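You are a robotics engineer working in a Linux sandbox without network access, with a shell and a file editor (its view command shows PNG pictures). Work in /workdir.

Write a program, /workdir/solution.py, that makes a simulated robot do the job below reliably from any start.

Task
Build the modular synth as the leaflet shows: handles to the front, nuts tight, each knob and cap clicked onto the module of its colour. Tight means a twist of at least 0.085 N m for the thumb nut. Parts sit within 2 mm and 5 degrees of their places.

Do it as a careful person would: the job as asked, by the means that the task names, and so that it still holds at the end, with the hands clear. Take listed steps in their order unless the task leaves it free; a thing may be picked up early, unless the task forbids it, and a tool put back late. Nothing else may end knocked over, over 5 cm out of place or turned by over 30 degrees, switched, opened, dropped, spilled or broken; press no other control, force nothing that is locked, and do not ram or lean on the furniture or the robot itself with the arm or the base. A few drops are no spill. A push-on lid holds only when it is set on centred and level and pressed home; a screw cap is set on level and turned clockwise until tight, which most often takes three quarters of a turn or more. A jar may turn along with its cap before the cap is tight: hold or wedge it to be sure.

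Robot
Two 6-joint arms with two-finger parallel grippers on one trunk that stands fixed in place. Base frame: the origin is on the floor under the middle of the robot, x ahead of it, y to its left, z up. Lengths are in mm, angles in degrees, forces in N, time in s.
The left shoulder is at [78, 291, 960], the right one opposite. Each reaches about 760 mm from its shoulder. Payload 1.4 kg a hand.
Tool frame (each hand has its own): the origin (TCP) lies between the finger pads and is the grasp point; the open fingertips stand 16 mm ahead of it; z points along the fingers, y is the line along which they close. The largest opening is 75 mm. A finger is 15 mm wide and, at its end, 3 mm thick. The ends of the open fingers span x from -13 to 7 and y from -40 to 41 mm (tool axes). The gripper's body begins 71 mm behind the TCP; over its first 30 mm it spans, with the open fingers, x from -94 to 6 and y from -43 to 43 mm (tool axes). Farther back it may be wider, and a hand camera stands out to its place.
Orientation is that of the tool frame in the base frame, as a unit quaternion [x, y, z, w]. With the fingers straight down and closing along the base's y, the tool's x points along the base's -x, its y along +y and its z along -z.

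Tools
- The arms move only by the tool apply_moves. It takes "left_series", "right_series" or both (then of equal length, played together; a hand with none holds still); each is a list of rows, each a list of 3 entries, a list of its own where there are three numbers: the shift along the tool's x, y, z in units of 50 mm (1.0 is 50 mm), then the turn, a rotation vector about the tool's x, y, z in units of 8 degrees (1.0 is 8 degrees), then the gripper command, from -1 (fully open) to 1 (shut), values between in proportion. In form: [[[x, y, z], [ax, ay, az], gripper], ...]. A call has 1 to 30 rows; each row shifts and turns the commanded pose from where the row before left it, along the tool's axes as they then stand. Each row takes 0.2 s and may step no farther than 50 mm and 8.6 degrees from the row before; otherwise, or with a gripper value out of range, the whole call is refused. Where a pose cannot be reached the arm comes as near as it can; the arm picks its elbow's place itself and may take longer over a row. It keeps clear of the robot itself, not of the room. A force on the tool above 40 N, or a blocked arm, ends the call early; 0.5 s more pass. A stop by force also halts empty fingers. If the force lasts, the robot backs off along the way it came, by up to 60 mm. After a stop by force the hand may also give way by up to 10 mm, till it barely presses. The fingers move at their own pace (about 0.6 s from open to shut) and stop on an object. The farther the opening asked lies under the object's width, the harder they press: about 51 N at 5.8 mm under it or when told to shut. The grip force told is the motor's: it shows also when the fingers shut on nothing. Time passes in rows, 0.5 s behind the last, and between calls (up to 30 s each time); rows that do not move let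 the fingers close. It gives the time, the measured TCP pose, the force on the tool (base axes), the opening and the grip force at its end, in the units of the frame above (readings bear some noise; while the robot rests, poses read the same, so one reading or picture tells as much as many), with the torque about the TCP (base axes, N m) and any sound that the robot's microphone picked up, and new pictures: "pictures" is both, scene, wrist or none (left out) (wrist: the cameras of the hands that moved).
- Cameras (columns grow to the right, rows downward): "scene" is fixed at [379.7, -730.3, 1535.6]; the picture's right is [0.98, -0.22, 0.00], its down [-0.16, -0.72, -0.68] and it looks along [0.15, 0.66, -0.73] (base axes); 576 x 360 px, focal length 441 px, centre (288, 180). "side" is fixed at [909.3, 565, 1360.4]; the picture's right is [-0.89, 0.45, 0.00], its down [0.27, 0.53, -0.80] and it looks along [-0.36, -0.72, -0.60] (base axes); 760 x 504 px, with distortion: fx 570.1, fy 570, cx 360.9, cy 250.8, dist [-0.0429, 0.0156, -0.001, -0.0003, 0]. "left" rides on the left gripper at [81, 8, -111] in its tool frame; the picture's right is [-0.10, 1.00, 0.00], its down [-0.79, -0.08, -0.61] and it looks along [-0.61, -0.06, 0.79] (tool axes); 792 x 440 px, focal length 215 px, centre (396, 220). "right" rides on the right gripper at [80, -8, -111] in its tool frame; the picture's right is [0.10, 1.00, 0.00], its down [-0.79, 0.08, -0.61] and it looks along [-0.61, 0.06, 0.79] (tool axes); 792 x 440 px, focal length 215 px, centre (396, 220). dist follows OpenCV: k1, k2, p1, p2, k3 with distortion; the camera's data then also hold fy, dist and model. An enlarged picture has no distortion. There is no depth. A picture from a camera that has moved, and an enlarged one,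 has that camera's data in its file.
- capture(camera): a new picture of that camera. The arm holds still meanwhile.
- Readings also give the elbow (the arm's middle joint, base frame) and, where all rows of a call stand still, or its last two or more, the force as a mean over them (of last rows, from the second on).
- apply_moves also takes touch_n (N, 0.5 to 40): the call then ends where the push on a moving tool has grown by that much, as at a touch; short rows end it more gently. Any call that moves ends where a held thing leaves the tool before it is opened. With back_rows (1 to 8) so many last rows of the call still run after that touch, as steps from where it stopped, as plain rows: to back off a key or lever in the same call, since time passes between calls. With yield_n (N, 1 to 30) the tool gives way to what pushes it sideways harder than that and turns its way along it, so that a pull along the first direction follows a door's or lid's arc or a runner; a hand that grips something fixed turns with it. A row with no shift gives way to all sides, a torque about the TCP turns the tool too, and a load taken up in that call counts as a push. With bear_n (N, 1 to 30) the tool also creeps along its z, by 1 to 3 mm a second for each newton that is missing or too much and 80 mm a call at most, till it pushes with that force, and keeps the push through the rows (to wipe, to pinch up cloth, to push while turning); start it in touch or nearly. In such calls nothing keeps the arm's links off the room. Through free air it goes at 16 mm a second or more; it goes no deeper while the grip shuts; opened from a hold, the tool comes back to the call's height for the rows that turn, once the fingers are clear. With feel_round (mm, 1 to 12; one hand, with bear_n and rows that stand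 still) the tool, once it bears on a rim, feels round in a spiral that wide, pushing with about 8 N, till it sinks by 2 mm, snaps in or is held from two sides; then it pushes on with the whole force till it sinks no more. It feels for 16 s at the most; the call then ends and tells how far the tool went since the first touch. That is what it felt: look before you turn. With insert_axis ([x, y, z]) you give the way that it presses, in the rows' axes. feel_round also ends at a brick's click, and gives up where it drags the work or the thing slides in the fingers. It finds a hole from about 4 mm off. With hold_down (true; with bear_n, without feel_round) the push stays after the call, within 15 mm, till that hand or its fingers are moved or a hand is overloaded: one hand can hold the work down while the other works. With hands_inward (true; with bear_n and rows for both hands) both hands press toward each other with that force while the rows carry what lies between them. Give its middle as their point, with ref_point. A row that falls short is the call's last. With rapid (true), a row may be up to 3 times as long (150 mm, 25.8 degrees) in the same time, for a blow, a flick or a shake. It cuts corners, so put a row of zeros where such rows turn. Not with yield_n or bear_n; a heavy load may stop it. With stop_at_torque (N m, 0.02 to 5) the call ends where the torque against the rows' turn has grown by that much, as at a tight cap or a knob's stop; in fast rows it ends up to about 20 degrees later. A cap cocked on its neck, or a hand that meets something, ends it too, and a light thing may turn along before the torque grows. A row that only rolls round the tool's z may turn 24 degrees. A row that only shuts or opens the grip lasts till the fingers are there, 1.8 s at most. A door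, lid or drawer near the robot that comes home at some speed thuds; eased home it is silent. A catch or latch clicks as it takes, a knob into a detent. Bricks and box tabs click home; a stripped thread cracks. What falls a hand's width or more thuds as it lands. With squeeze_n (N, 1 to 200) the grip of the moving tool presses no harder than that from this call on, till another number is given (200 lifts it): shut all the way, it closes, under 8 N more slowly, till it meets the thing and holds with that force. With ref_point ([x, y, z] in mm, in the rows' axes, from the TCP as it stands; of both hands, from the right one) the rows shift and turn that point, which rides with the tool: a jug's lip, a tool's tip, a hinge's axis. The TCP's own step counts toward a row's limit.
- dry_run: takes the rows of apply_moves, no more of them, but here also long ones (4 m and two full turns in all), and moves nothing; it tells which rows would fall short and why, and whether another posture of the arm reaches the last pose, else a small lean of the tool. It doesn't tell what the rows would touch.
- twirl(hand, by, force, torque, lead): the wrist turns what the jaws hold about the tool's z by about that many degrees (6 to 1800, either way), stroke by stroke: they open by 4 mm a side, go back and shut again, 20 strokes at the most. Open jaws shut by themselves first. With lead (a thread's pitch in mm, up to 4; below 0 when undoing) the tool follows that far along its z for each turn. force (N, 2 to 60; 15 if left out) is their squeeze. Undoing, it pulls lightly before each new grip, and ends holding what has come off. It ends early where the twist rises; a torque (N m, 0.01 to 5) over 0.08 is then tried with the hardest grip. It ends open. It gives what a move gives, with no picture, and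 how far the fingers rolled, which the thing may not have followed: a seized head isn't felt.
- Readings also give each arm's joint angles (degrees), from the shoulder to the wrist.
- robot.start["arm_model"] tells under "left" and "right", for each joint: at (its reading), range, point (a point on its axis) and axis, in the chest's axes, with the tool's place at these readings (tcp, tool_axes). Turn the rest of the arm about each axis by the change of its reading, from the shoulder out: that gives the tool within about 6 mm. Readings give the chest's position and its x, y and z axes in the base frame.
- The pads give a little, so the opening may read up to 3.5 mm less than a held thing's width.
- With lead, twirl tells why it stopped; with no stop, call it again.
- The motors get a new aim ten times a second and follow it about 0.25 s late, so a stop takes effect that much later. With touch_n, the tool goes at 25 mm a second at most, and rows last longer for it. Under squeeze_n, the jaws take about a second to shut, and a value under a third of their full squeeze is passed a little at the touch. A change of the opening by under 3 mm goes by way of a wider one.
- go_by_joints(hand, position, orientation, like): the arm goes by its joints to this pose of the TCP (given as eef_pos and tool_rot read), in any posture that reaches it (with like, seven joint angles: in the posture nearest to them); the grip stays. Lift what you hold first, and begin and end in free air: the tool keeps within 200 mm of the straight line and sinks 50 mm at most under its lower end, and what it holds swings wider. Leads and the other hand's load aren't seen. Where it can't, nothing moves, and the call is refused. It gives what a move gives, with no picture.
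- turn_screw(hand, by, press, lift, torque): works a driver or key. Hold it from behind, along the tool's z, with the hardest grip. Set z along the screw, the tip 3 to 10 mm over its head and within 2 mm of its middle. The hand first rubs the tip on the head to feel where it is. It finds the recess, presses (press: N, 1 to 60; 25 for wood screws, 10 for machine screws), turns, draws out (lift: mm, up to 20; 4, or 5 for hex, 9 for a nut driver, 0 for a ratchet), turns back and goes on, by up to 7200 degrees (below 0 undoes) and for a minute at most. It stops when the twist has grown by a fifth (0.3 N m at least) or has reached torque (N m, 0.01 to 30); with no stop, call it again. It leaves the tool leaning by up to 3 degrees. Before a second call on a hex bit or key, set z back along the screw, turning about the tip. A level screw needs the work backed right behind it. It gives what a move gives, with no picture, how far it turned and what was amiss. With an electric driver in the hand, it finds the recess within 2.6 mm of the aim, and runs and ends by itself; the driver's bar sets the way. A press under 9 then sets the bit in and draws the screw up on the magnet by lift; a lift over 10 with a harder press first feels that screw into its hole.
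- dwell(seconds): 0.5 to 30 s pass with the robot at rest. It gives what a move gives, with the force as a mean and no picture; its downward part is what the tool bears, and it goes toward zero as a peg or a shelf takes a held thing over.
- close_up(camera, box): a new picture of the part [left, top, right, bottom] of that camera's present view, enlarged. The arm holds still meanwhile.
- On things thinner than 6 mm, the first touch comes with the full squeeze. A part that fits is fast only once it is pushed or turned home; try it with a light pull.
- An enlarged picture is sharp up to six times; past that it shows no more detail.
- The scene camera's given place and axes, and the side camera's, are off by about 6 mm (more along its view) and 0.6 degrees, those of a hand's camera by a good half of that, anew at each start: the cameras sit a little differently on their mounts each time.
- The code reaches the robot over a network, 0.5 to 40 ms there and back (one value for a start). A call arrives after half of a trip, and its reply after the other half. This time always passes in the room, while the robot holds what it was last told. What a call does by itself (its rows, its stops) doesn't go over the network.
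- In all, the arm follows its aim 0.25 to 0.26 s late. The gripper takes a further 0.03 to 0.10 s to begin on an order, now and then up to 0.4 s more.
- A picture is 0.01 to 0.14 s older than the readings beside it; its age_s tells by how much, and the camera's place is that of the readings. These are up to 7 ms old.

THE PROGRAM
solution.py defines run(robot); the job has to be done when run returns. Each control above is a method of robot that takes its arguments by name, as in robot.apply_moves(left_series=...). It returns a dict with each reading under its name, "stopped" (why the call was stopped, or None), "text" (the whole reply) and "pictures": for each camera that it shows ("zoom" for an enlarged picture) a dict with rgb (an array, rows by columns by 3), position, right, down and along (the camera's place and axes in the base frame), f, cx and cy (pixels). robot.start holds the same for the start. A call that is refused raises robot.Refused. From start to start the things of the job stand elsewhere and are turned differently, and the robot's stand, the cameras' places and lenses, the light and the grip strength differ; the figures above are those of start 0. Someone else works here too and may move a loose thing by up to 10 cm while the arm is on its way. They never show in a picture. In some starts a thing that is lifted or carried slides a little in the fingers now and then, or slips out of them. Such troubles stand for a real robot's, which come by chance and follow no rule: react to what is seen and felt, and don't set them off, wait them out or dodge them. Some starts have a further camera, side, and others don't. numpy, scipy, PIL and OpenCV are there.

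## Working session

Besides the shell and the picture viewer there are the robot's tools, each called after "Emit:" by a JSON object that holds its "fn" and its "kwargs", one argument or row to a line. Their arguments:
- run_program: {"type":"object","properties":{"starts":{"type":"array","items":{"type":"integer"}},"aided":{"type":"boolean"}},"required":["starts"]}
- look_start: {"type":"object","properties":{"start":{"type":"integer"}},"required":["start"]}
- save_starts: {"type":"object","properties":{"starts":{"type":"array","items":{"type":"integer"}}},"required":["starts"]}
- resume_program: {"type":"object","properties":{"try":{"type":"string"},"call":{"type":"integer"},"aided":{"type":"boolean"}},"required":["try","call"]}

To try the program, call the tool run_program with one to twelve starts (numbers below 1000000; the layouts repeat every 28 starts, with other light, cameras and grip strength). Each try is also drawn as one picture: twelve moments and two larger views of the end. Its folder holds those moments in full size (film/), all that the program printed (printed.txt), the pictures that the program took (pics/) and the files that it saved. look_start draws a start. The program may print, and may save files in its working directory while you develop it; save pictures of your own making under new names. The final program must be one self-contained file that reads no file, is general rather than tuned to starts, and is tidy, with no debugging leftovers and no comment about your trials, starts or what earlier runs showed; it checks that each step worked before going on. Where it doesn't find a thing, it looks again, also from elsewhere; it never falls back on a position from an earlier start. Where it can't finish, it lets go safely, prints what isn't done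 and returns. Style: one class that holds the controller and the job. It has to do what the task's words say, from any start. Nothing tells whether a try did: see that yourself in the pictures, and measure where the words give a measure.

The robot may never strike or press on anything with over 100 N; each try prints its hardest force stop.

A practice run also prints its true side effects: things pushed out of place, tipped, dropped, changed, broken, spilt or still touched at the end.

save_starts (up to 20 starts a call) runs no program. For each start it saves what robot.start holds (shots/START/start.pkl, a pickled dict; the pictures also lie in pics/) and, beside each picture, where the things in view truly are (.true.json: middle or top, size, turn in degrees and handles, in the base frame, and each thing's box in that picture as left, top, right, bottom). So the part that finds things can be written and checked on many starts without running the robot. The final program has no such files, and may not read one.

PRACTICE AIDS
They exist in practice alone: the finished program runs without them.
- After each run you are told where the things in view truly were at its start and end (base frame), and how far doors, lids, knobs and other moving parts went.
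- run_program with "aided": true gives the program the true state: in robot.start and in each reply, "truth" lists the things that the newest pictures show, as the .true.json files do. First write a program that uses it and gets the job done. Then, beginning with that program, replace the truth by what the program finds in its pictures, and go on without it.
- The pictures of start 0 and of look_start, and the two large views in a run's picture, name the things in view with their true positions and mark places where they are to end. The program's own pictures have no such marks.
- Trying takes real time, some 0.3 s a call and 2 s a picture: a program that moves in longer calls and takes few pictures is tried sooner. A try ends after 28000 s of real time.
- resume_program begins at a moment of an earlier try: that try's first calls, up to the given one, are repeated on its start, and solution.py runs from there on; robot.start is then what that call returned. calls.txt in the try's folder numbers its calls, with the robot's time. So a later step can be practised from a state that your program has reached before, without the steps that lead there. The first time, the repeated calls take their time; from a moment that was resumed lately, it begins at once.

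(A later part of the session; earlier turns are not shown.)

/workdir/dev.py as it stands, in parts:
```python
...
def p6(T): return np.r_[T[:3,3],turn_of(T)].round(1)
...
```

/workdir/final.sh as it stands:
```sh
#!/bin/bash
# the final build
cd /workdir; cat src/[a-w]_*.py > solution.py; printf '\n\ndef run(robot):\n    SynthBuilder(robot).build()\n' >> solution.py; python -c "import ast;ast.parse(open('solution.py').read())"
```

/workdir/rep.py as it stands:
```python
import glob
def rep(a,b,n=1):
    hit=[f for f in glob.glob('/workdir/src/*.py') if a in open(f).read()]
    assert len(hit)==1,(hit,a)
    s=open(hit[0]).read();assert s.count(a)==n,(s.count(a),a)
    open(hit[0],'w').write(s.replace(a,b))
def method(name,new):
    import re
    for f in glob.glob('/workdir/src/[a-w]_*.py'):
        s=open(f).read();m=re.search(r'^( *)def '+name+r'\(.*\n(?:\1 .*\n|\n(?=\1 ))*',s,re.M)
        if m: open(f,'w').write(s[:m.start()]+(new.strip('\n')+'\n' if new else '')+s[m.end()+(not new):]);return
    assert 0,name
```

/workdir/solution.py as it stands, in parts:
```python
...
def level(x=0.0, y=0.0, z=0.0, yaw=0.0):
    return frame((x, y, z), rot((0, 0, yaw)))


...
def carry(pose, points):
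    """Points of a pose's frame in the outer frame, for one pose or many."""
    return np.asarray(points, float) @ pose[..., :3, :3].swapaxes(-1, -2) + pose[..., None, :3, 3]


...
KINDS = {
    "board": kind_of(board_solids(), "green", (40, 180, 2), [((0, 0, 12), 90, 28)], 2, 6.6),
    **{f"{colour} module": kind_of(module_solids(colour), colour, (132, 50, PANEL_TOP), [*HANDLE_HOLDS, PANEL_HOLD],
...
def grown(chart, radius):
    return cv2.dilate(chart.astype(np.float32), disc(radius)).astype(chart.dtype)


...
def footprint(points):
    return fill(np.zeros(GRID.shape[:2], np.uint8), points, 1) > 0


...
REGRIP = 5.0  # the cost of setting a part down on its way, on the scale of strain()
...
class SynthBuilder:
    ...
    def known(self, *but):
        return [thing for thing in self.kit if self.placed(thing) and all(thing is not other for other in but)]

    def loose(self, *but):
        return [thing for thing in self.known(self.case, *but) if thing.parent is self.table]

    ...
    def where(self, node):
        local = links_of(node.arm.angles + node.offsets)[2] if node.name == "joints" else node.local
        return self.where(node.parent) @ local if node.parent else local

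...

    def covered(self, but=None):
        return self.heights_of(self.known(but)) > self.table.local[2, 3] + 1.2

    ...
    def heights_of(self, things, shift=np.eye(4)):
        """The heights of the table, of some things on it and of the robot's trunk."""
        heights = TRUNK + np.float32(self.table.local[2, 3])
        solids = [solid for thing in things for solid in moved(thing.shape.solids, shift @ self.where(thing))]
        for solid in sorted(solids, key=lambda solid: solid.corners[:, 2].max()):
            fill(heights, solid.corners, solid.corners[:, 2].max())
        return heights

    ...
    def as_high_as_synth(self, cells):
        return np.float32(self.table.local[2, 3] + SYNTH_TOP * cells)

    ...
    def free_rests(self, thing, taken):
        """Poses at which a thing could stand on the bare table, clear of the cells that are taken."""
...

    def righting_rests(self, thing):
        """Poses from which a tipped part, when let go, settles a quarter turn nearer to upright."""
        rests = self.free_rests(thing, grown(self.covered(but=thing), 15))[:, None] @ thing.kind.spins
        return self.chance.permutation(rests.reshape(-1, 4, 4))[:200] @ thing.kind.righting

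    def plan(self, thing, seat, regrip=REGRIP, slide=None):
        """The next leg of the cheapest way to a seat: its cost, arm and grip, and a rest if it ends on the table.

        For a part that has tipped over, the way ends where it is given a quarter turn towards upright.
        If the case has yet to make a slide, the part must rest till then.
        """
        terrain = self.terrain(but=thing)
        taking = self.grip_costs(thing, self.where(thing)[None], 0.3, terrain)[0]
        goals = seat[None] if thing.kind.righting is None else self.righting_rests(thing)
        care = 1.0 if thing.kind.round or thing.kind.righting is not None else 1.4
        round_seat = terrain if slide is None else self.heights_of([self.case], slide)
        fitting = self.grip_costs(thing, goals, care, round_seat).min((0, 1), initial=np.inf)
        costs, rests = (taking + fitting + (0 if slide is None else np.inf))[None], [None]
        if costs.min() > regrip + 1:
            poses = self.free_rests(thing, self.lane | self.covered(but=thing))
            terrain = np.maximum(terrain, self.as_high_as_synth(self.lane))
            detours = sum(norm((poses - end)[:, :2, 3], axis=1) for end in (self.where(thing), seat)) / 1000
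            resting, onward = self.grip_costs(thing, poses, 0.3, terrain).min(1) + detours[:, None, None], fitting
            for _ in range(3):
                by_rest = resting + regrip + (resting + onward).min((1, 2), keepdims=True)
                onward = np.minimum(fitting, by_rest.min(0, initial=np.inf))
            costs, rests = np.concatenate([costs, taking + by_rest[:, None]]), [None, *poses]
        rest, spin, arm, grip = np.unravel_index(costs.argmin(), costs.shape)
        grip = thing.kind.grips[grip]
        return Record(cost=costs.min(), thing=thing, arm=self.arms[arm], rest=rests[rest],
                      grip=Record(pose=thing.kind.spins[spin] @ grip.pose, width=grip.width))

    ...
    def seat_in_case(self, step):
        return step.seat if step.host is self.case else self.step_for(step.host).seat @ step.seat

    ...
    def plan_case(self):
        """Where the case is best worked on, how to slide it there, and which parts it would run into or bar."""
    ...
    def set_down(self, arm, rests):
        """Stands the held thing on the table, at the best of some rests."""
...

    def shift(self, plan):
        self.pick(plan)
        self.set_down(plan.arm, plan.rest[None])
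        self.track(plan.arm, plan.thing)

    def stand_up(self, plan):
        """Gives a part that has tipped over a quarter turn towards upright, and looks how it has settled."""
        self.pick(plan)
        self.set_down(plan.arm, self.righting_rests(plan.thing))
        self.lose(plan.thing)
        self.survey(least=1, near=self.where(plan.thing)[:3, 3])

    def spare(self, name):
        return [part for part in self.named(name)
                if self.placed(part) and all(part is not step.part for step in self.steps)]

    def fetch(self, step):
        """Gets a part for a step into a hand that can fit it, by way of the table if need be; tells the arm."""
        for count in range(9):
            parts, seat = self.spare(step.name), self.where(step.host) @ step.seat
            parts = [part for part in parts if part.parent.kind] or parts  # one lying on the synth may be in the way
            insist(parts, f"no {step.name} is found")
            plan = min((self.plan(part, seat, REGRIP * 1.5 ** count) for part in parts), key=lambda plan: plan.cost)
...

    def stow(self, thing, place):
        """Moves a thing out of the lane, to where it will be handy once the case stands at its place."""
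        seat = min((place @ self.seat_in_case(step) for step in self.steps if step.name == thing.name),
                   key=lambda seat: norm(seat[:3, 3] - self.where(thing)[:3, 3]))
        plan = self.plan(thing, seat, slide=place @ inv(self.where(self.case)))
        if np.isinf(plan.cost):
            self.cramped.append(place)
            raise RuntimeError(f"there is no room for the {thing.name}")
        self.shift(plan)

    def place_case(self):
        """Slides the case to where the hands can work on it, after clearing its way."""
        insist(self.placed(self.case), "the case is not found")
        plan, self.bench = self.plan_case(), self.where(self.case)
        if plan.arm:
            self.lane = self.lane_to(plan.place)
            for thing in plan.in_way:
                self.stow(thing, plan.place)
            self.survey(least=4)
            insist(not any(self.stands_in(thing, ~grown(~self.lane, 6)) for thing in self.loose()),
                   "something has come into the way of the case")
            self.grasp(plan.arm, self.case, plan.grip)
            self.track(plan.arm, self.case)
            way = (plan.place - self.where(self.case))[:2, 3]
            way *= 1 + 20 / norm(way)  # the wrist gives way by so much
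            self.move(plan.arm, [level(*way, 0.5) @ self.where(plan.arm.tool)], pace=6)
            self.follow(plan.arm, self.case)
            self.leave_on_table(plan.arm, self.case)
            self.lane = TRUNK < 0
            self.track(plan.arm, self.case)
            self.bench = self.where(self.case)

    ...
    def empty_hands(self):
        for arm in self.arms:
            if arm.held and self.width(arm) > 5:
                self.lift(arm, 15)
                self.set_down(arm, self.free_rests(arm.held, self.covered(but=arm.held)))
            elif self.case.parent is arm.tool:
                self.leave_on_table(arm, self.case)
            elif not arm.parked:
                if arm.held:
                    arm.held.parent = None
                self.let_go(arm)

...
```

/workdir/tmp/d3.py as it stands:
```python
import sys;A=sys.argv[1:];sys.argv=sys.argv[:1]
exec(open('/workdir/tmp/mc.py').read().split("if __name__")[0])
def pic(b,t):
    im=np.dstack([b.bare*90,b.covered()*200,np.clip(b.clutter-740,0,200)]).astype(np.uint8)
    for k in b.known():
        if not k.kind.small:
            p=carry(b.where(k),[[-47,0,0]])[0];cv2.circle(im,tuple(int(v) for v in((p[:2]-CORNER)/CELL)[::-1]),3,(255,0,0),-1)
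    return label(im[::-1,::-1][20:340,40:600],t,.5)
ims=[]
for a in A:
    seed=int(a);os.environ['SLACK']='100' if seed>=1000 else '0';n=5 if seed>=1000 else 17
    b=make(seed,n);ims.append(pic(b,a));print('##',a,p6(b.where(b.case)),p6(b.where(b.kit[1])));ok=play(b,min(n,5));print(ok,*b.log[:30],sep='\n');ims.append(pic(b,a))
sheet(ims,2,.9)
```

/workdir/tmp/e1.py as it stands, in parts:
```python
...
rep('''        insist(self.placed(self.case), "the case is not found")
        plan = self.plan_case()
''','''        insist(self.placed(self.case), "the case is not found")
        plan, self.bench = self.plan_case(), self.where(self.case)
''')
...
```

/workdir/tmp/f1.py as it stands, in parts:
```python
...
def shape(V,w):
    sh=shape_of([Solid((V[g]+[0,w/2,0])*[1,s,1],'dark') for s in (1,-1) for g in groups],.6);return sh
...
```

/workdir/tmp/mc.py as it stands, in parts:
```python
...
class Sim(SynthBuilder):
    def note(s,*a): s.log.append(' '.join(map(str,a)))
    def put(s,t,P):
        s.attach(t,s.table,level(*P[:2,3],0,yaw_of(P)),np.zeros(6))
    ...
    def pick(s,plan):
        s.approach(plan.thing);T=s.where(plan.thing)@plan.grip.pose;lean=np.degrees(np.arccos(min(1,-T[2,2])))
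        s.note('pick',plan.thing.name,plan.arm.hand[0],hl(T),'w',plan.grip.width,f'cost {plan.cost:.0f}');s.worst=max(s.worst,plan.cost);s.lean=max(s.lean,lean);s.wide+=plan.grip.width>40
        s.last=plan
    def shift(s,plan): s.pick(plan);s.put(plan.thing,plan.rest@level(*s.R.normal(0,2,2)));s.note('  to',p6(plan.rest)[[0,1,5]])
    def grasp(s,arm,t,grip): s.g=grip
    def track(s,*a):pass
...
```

```bash
cd /workdir && cat > tmp/e70.py <<'E'
from rep import *
rep('[((0, 0, 12), 90, 28)]','[((0, 0, 13), 90, 28)]')
rep('''    def covered(self, but=None):
        return self.heights_of(self.known(but))''','''    def covered(self, *but):
        return self.heights_of(self.known(*but))''')
rep('grown(self.covered(but=thing), 15)','grown(self.covered(thing), 15)')
rep('self.covered(but=arm.held)','self.covered(arm.held)')
rep('''    def righting_rests(self, thing):''','''    def waysides(self, thing, seat):
        """Rests on a thing's way to a seat, with the cost of the detour and of moving small parts for a large one."""
        poses = self.free_rests(thing, self.lane | self.covered(thing))
        small = [part for part in self.loose() if part.kind.small and not thing.kind.small]
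        if small:
            poses = np.concatenate([poses, self.free_rests(thing, self.lane | self.covered(thing, *small))])
        detours = sum(norm((poses - end)[:, :2, 3], axis=1) for end in (self.where(thing), seat)) / 1000
        return poses, detours + 1.5 * REGRIP * sum(self.lies_under(part, thing, poses) for part in small)

    def lies_under(self, part, thing, poses):
        return (abs((inv(poses) @ self.where(part))[..., :2, 3]) < np.divide(thing.kind.face[:2], 2) + 17).all(-1)

    def righting_rests(self, thing):''')
rep('''            poses = self.free_rests(thing, self.lane | self.covered(but=thing))
            terrain = np.maximum(terrain, self.as_high_as_synth(self.lane))
            detours = sum(norm((poses - end)[:, :2, 3], axis=1) for end in (self.where(thing), seat)) / 1000
''','''            poses, detours = self.waysides(thing, seat)
            terrain = np.maximum(terrain, self.as_high_as_synth(self.lane))
''')
rep('''        costs, rests = (taking + fitting + (0 if slide is None else np.inf))[None], [None]
''','''        costs, rests = (taking + fitting)[None], [None]
        if slide is not None:
            costs, fitting = costs + np.inf, np.minimum(fitting, 10 * REGRIP)  # at worst the case is slid once more
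''')
method('shift','''    def shift(self, plan):
        """Takes a part to a rest, after moving the small parts that lie there."""
        lane = self.lane
        self.lane = lane | grown(footprint(carry(plan.rest, plan.thing.shape.corners)), 4)
        for part in self.loose():
            if part.kind.small and not plan.thing.kind.small and self.lies_under(part, plan.thing, plan.rest):
                self.stow(part)
        self.lane = lane
        self.pick(plan)
        self.set_down(plan.arm, plan.rest[None])
        self.track(plan.arm, plan.thing)

    def stow(self, thing):
        """Moves a thing out of the lane, to where it will be handy once the case stands on its bench."""
        seat = min((self.bench @ self.seat_in_case(step) for step in self.steps if step.name == thing.name),
                   key=lambda seat: norm(seat[:3, 3] - self.where(thing)[:3, 3]))
        plan = self.plan(thing, seat, slide=self.bench @ inv(self.where(self.case)))
        if np.isinf(plan.cost):
            self.cramped.append(self.bench)
            raise RuntimeError(f"there is no room for the {thing.name}")
        self.shift(plan)
'''.replace('def stow','def STOW'))
method('stow','')
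rep('def STOW','def stow')
rep('''        plan, self.bench = self.plan_case(), self.where(self.case)
''','''        plan = self.plan_case()
        self.bench = plan.place
''')
rep('self.stow(thing, plan.place)','self.stow(thing)')
E
PYTHONPATH=. python tmp/e70.py && ./final.sh && awk 'length>120' solution.py; python - <<'E'
s=open('/workdir/tmp/mc.py').read()
a=s.index("    def shift(s,plan)");b=s.index("    def grasp")
s=s[:a]+"    def set_down(s,arm,rests): s.put(s.last.thing,rests[0]@level(*s.R.normal(0,2,2)));s.note('  to',p6(rests[0])[[0,1,5]])\n"+s[b:]
open('/workdir/tmp/mc.py','w').write(s)
E
python tmp/mc.py r 036_18 5 v
```

```text
036_18 True picks 8 slides 1 worst 10 lean 32 t 12 []
pick board r [ 463. -143.  760.] h100 l-8 w 28 cost 7
  to [ 496. -364.  165.]
pick blue knob r [493.  36. 758.] h45 l24 w 19 cost 7
  to [ 448. -352.    0.]
pick nut l [502. -23. 758.] h-30 l20 w 15 cost 10
  to [448. 116.   0.]
SLIDE [ 657.4 -101.6   -6. ] [507.2 -96.2 -11.7] mounted 0 right [ -34. -109.   53.] h-0 l28
pick board r [ 496. -363.  760.] h-105 l12 w 28 cost 0
pick red module l [639. 140. 786.] h23 l32 w 14 cost 7
pick blue module r [ 606. -386.  786.] h-0 l24 w 14 cost 2
pick yellow module l [622.  62. 786.] h-0 l32 w 14 cost 7
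pick white module r [ 603. -300.  786.] h6 l20 w 14 cost 2
```

```bash
cd /workdir && (python tmp/mc.py 0 200 5 > tmp/mcA.txt 2>&1 &) ; python tmp/mc.py r all 17; cat tmp/mcA.txt | awk '$2!="ok" || /Setback/'; wc -l tmp/mcA.txt
```

```text
032_84 True picks 19 slides 1 worst 7 lean 28 t 8 []
032_85 True picks 20 slides 1 worst 10 lean 32 t 9 []
032_86 True picks 17 slides 0 worst 4 lean 32 t 4 []
032_87 True picks 20 slides 1 worst 6 lean 36 t 9 []
032_88 True picks 20 slides 1 worst 6 lean 24 t 11 []
032_89 True picks 23 slides 1 worst 12 lean 48 t 21 []
032_90 True picks 19 slides 1 worst 9 lean 36 t 11 []
032_91 True picks 21 slides 1 worst 10 lean 44 t 12 []
032_92 True picks 22 slides 1 worst 9 lean 36 t 15 []
032_93 True picks 19 slides 1 worst 7 lean 32 t 8 []
032_95 True picks 19 slides 1 worst 8 lean 24 t 8 []
032_96 True picks 21 slides 1 worst 12 lean 32 t 13 []
035_14 True picks 19 slides 1 worst 9 lean 28 t 9 []
035_15 True picks 21 slides 1 worst 9 lean 40 t 12 []
035_16 True picks 23 slides 1 worst 12 lean 48 t 15 []
035_19 True picks 21 slides 1 worst 9 lean 40 t 15 []
035_21 True picks 22 slides 1 worst 9 lean 40 t 14 []
035_25 True picks 23 slides 1 worst 7 lean 24 t 15 []
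035_26 True picks 22 slides 1 worst 20 lean 40 t 14 []
036_18 True picks 22 slides 1 worst 10 lean 32 t 19 []
Traceback (most recent call last):
  File "/workdir/tmp/mc.py", line 83, in <module>
    t0=time.time();b=make(seed,n);ok=play(b,n)
                     ~~~~^^^^^^^^
  File "/workdir/tmp/mc.py", line 60, in make
    if not b.jog(t,70,lambda:(180 if mod else R.uniform(0,360))*(R.random()<.07)+R.normal(0,12)) and not b.free(t,b.where(t),0): return make(seed+len(RUNS)*10007,n)
           ~~~~~^^^^^^^^^^^^^^^^^^^^^^^^^^^^^^^^^^^^^^^^^^^^^^^^^^^^^^^^^^^^^^^^^^^^^^^^^^^^^^^^
  File "/workdir/tmp/mc.py", line 18, in jog
    if s.free(t,P): s.put(t,P);s.bare|=grown(s.covered(),8)&s.top;s.clutter[s.bare]=s.table.local[2,3];return True
       ~~~~~~^^^^^
  File "/workdir/tmp/mc.py", line 13, in free
    return far<(640 if t.kind.small else 690) and not (grown(f,gapmm)&(s.covered(but=t)|~s.top)).any() and s.bare[f].mean()>.9
                                                                       ~~~~~~~~~^^^^^^^
TypeError: SynthBuilder.covered() got an unexpected keyword argument 'but'
14 tmp/mcA.txt
```

```bash
cd /workdir && grep -n "covered(but" src/*.py; sed -i 's/covered(but=t)/covered(t)/' tmp/mc.py; (python tmp/mc.py 0 300 5 > tmp/mcA.txt 2>&1 &) ; (SLACK=100 python tmp/mc.py 1000 1300 5 > tmp/mcB.txt 2>&1 &); sleep 570; cat tmp/mc?.txt | awk '$2!="ok" || /Setback/'; wc -l tmp/mc?.txt
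```

```text
1010 FAIL picks 0 slides 0 worst 0 lean 0 wide 0 t 39 {'Setback: there is no room for the board.'}
  40 tmp/mcA.txt
  37 tmp/mcB.txt
  77 total
```

```bash
cd /workdir && sleep 570; cat tmp/mc?.txt | awk '$2!="ok" || /Setback/'; wc -l tmp/mc?.txt
```

```text
70 FAIL picks 5 slides 0 worst 83 lean 56 wide 0 t 122 {'Setback: there is no room for the board.', 'Setback: there is no room for the yellow module.'}
1010 FAIL picks 0 slides 0 worst 0 lean 0 wide 0 t 39 {'Setback: there is no room for the board.'}
1046 FAIL picks 4 slides 2 worst 7 lean 12 wide 0 t 52 {'Setback: no hand can bring the red module from where it was seen to its seat.'}
  73 tmp/mcA.txt
  73 tmp/mcB.txt
 146 total
```

```bash
cd /workdir && sed -i 's/b.log\[:30\]/b.log[:16]/; s/n=5 if seed>=1000 else 17/n=5/' tmp/d3.py; python tmp/d3.py 1010 70 1046 | uniq
```

```text
## 1010 [630.7  88.7 740.1  -0.    0.  -96.4] [485.7 105.1 740.2   0.    0.   -6.2]
False
Setback: there is no room for the board.
## 70 [640.7 -59.3 740.1  -0.    0.  -96.4] [476.8 -62.4 740.2   0.    0.  -10.9]
False
pick board l [477. -59. 760.] h-101 l36 w 28 cost 19
  to [520. 284. 105.]
Setback: there is no room for the yellow module.
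Setback: there is no room for the board.
pick board l [521. 284. 761.] h15 l12 w 28 cost 6
  to [544. 296.  75.]
pick yellow knob r [ 544. -219.  760.] h12 l16 w 19 cost 10
  to [ 460. -124.    0.]
pick red module l [691. 264. 785.] h13 l56 w 14 cost 83
  to [ 544. -256.  -45.]
Setback: there is no room for the yellow module.
pick board l [543. 295. 761.] h-15 l12 w 28 cost 9
## 1046 [658.   23.4 737.9   0.    0.1  -7.6] [454.9  -8.2 738.    0.    0.  -41.2]
False
pick board l [454.  -9. 759.] h49 l12 w 28 cost 7
  to [472. 260. 135.]
pick blue knob l [408. 167. 758.] h-14 l12 w 19 cost 6
  to [520. 236.   0.]
pick nut l [491. 101. 758.] h-26 l12 w 15 cost 6
  to [436. 284.   0.]
SLIDE [658.   23.4  -7.6] [473.2  20.8  -1.4] mounted 0 left [-34. 109.  52.] h-0 l32
pick board l [470. 258. 759.] h45 l12 w 28 cost 0
Setback: no hand can bring the red module from where it was seen to its seat.
SLIDE [473.2  20.8  -1.4] [454.1  17.6   4.6] mounted 1 left [-32. 109.  53.] h-0 l12
Setback: no hand can bring the red module from where it was seen to its seat.
```

View /workdir/tmp/a.png

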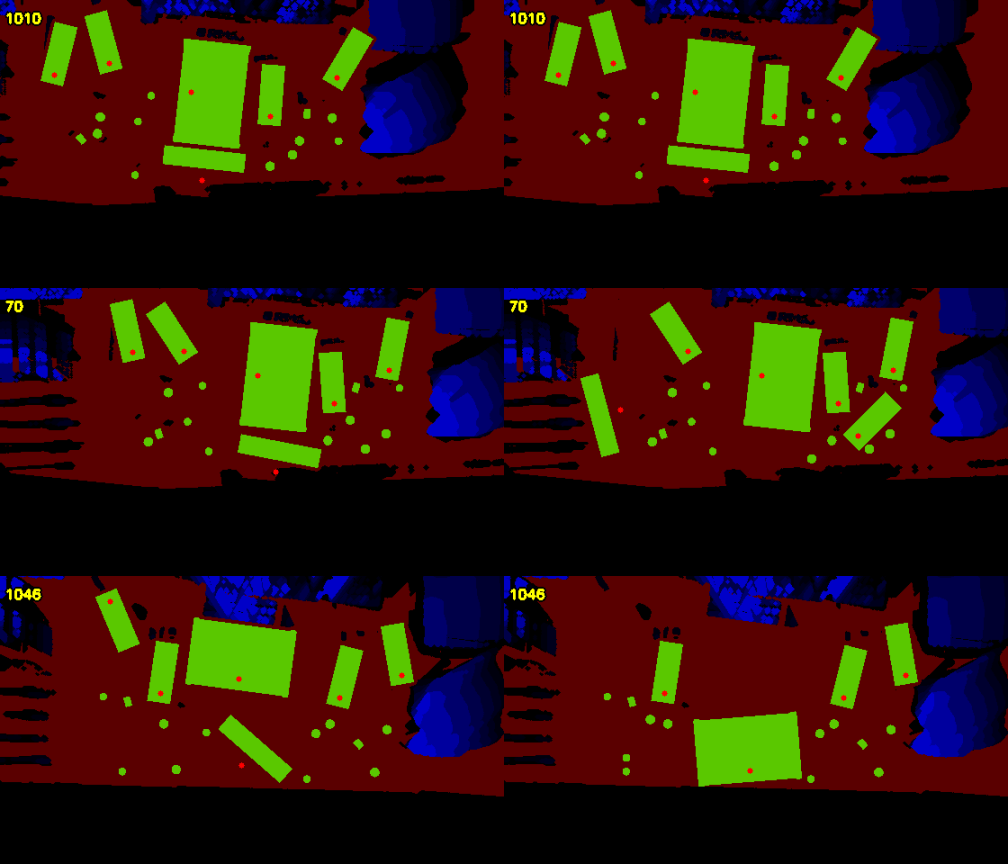

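```bash
cd /workdir && pkill -f mc.py; ./final.sh && cp solution.py tmp/solution_run037.py && rm -rf tmp/src_run037 && cp -r src tmp/src_run037 && python -m pyflakes solution.py 2>&1 | head; wc -l solution.py
```

```text
python3.13: No module named pyflakes
1892 solution.py
```

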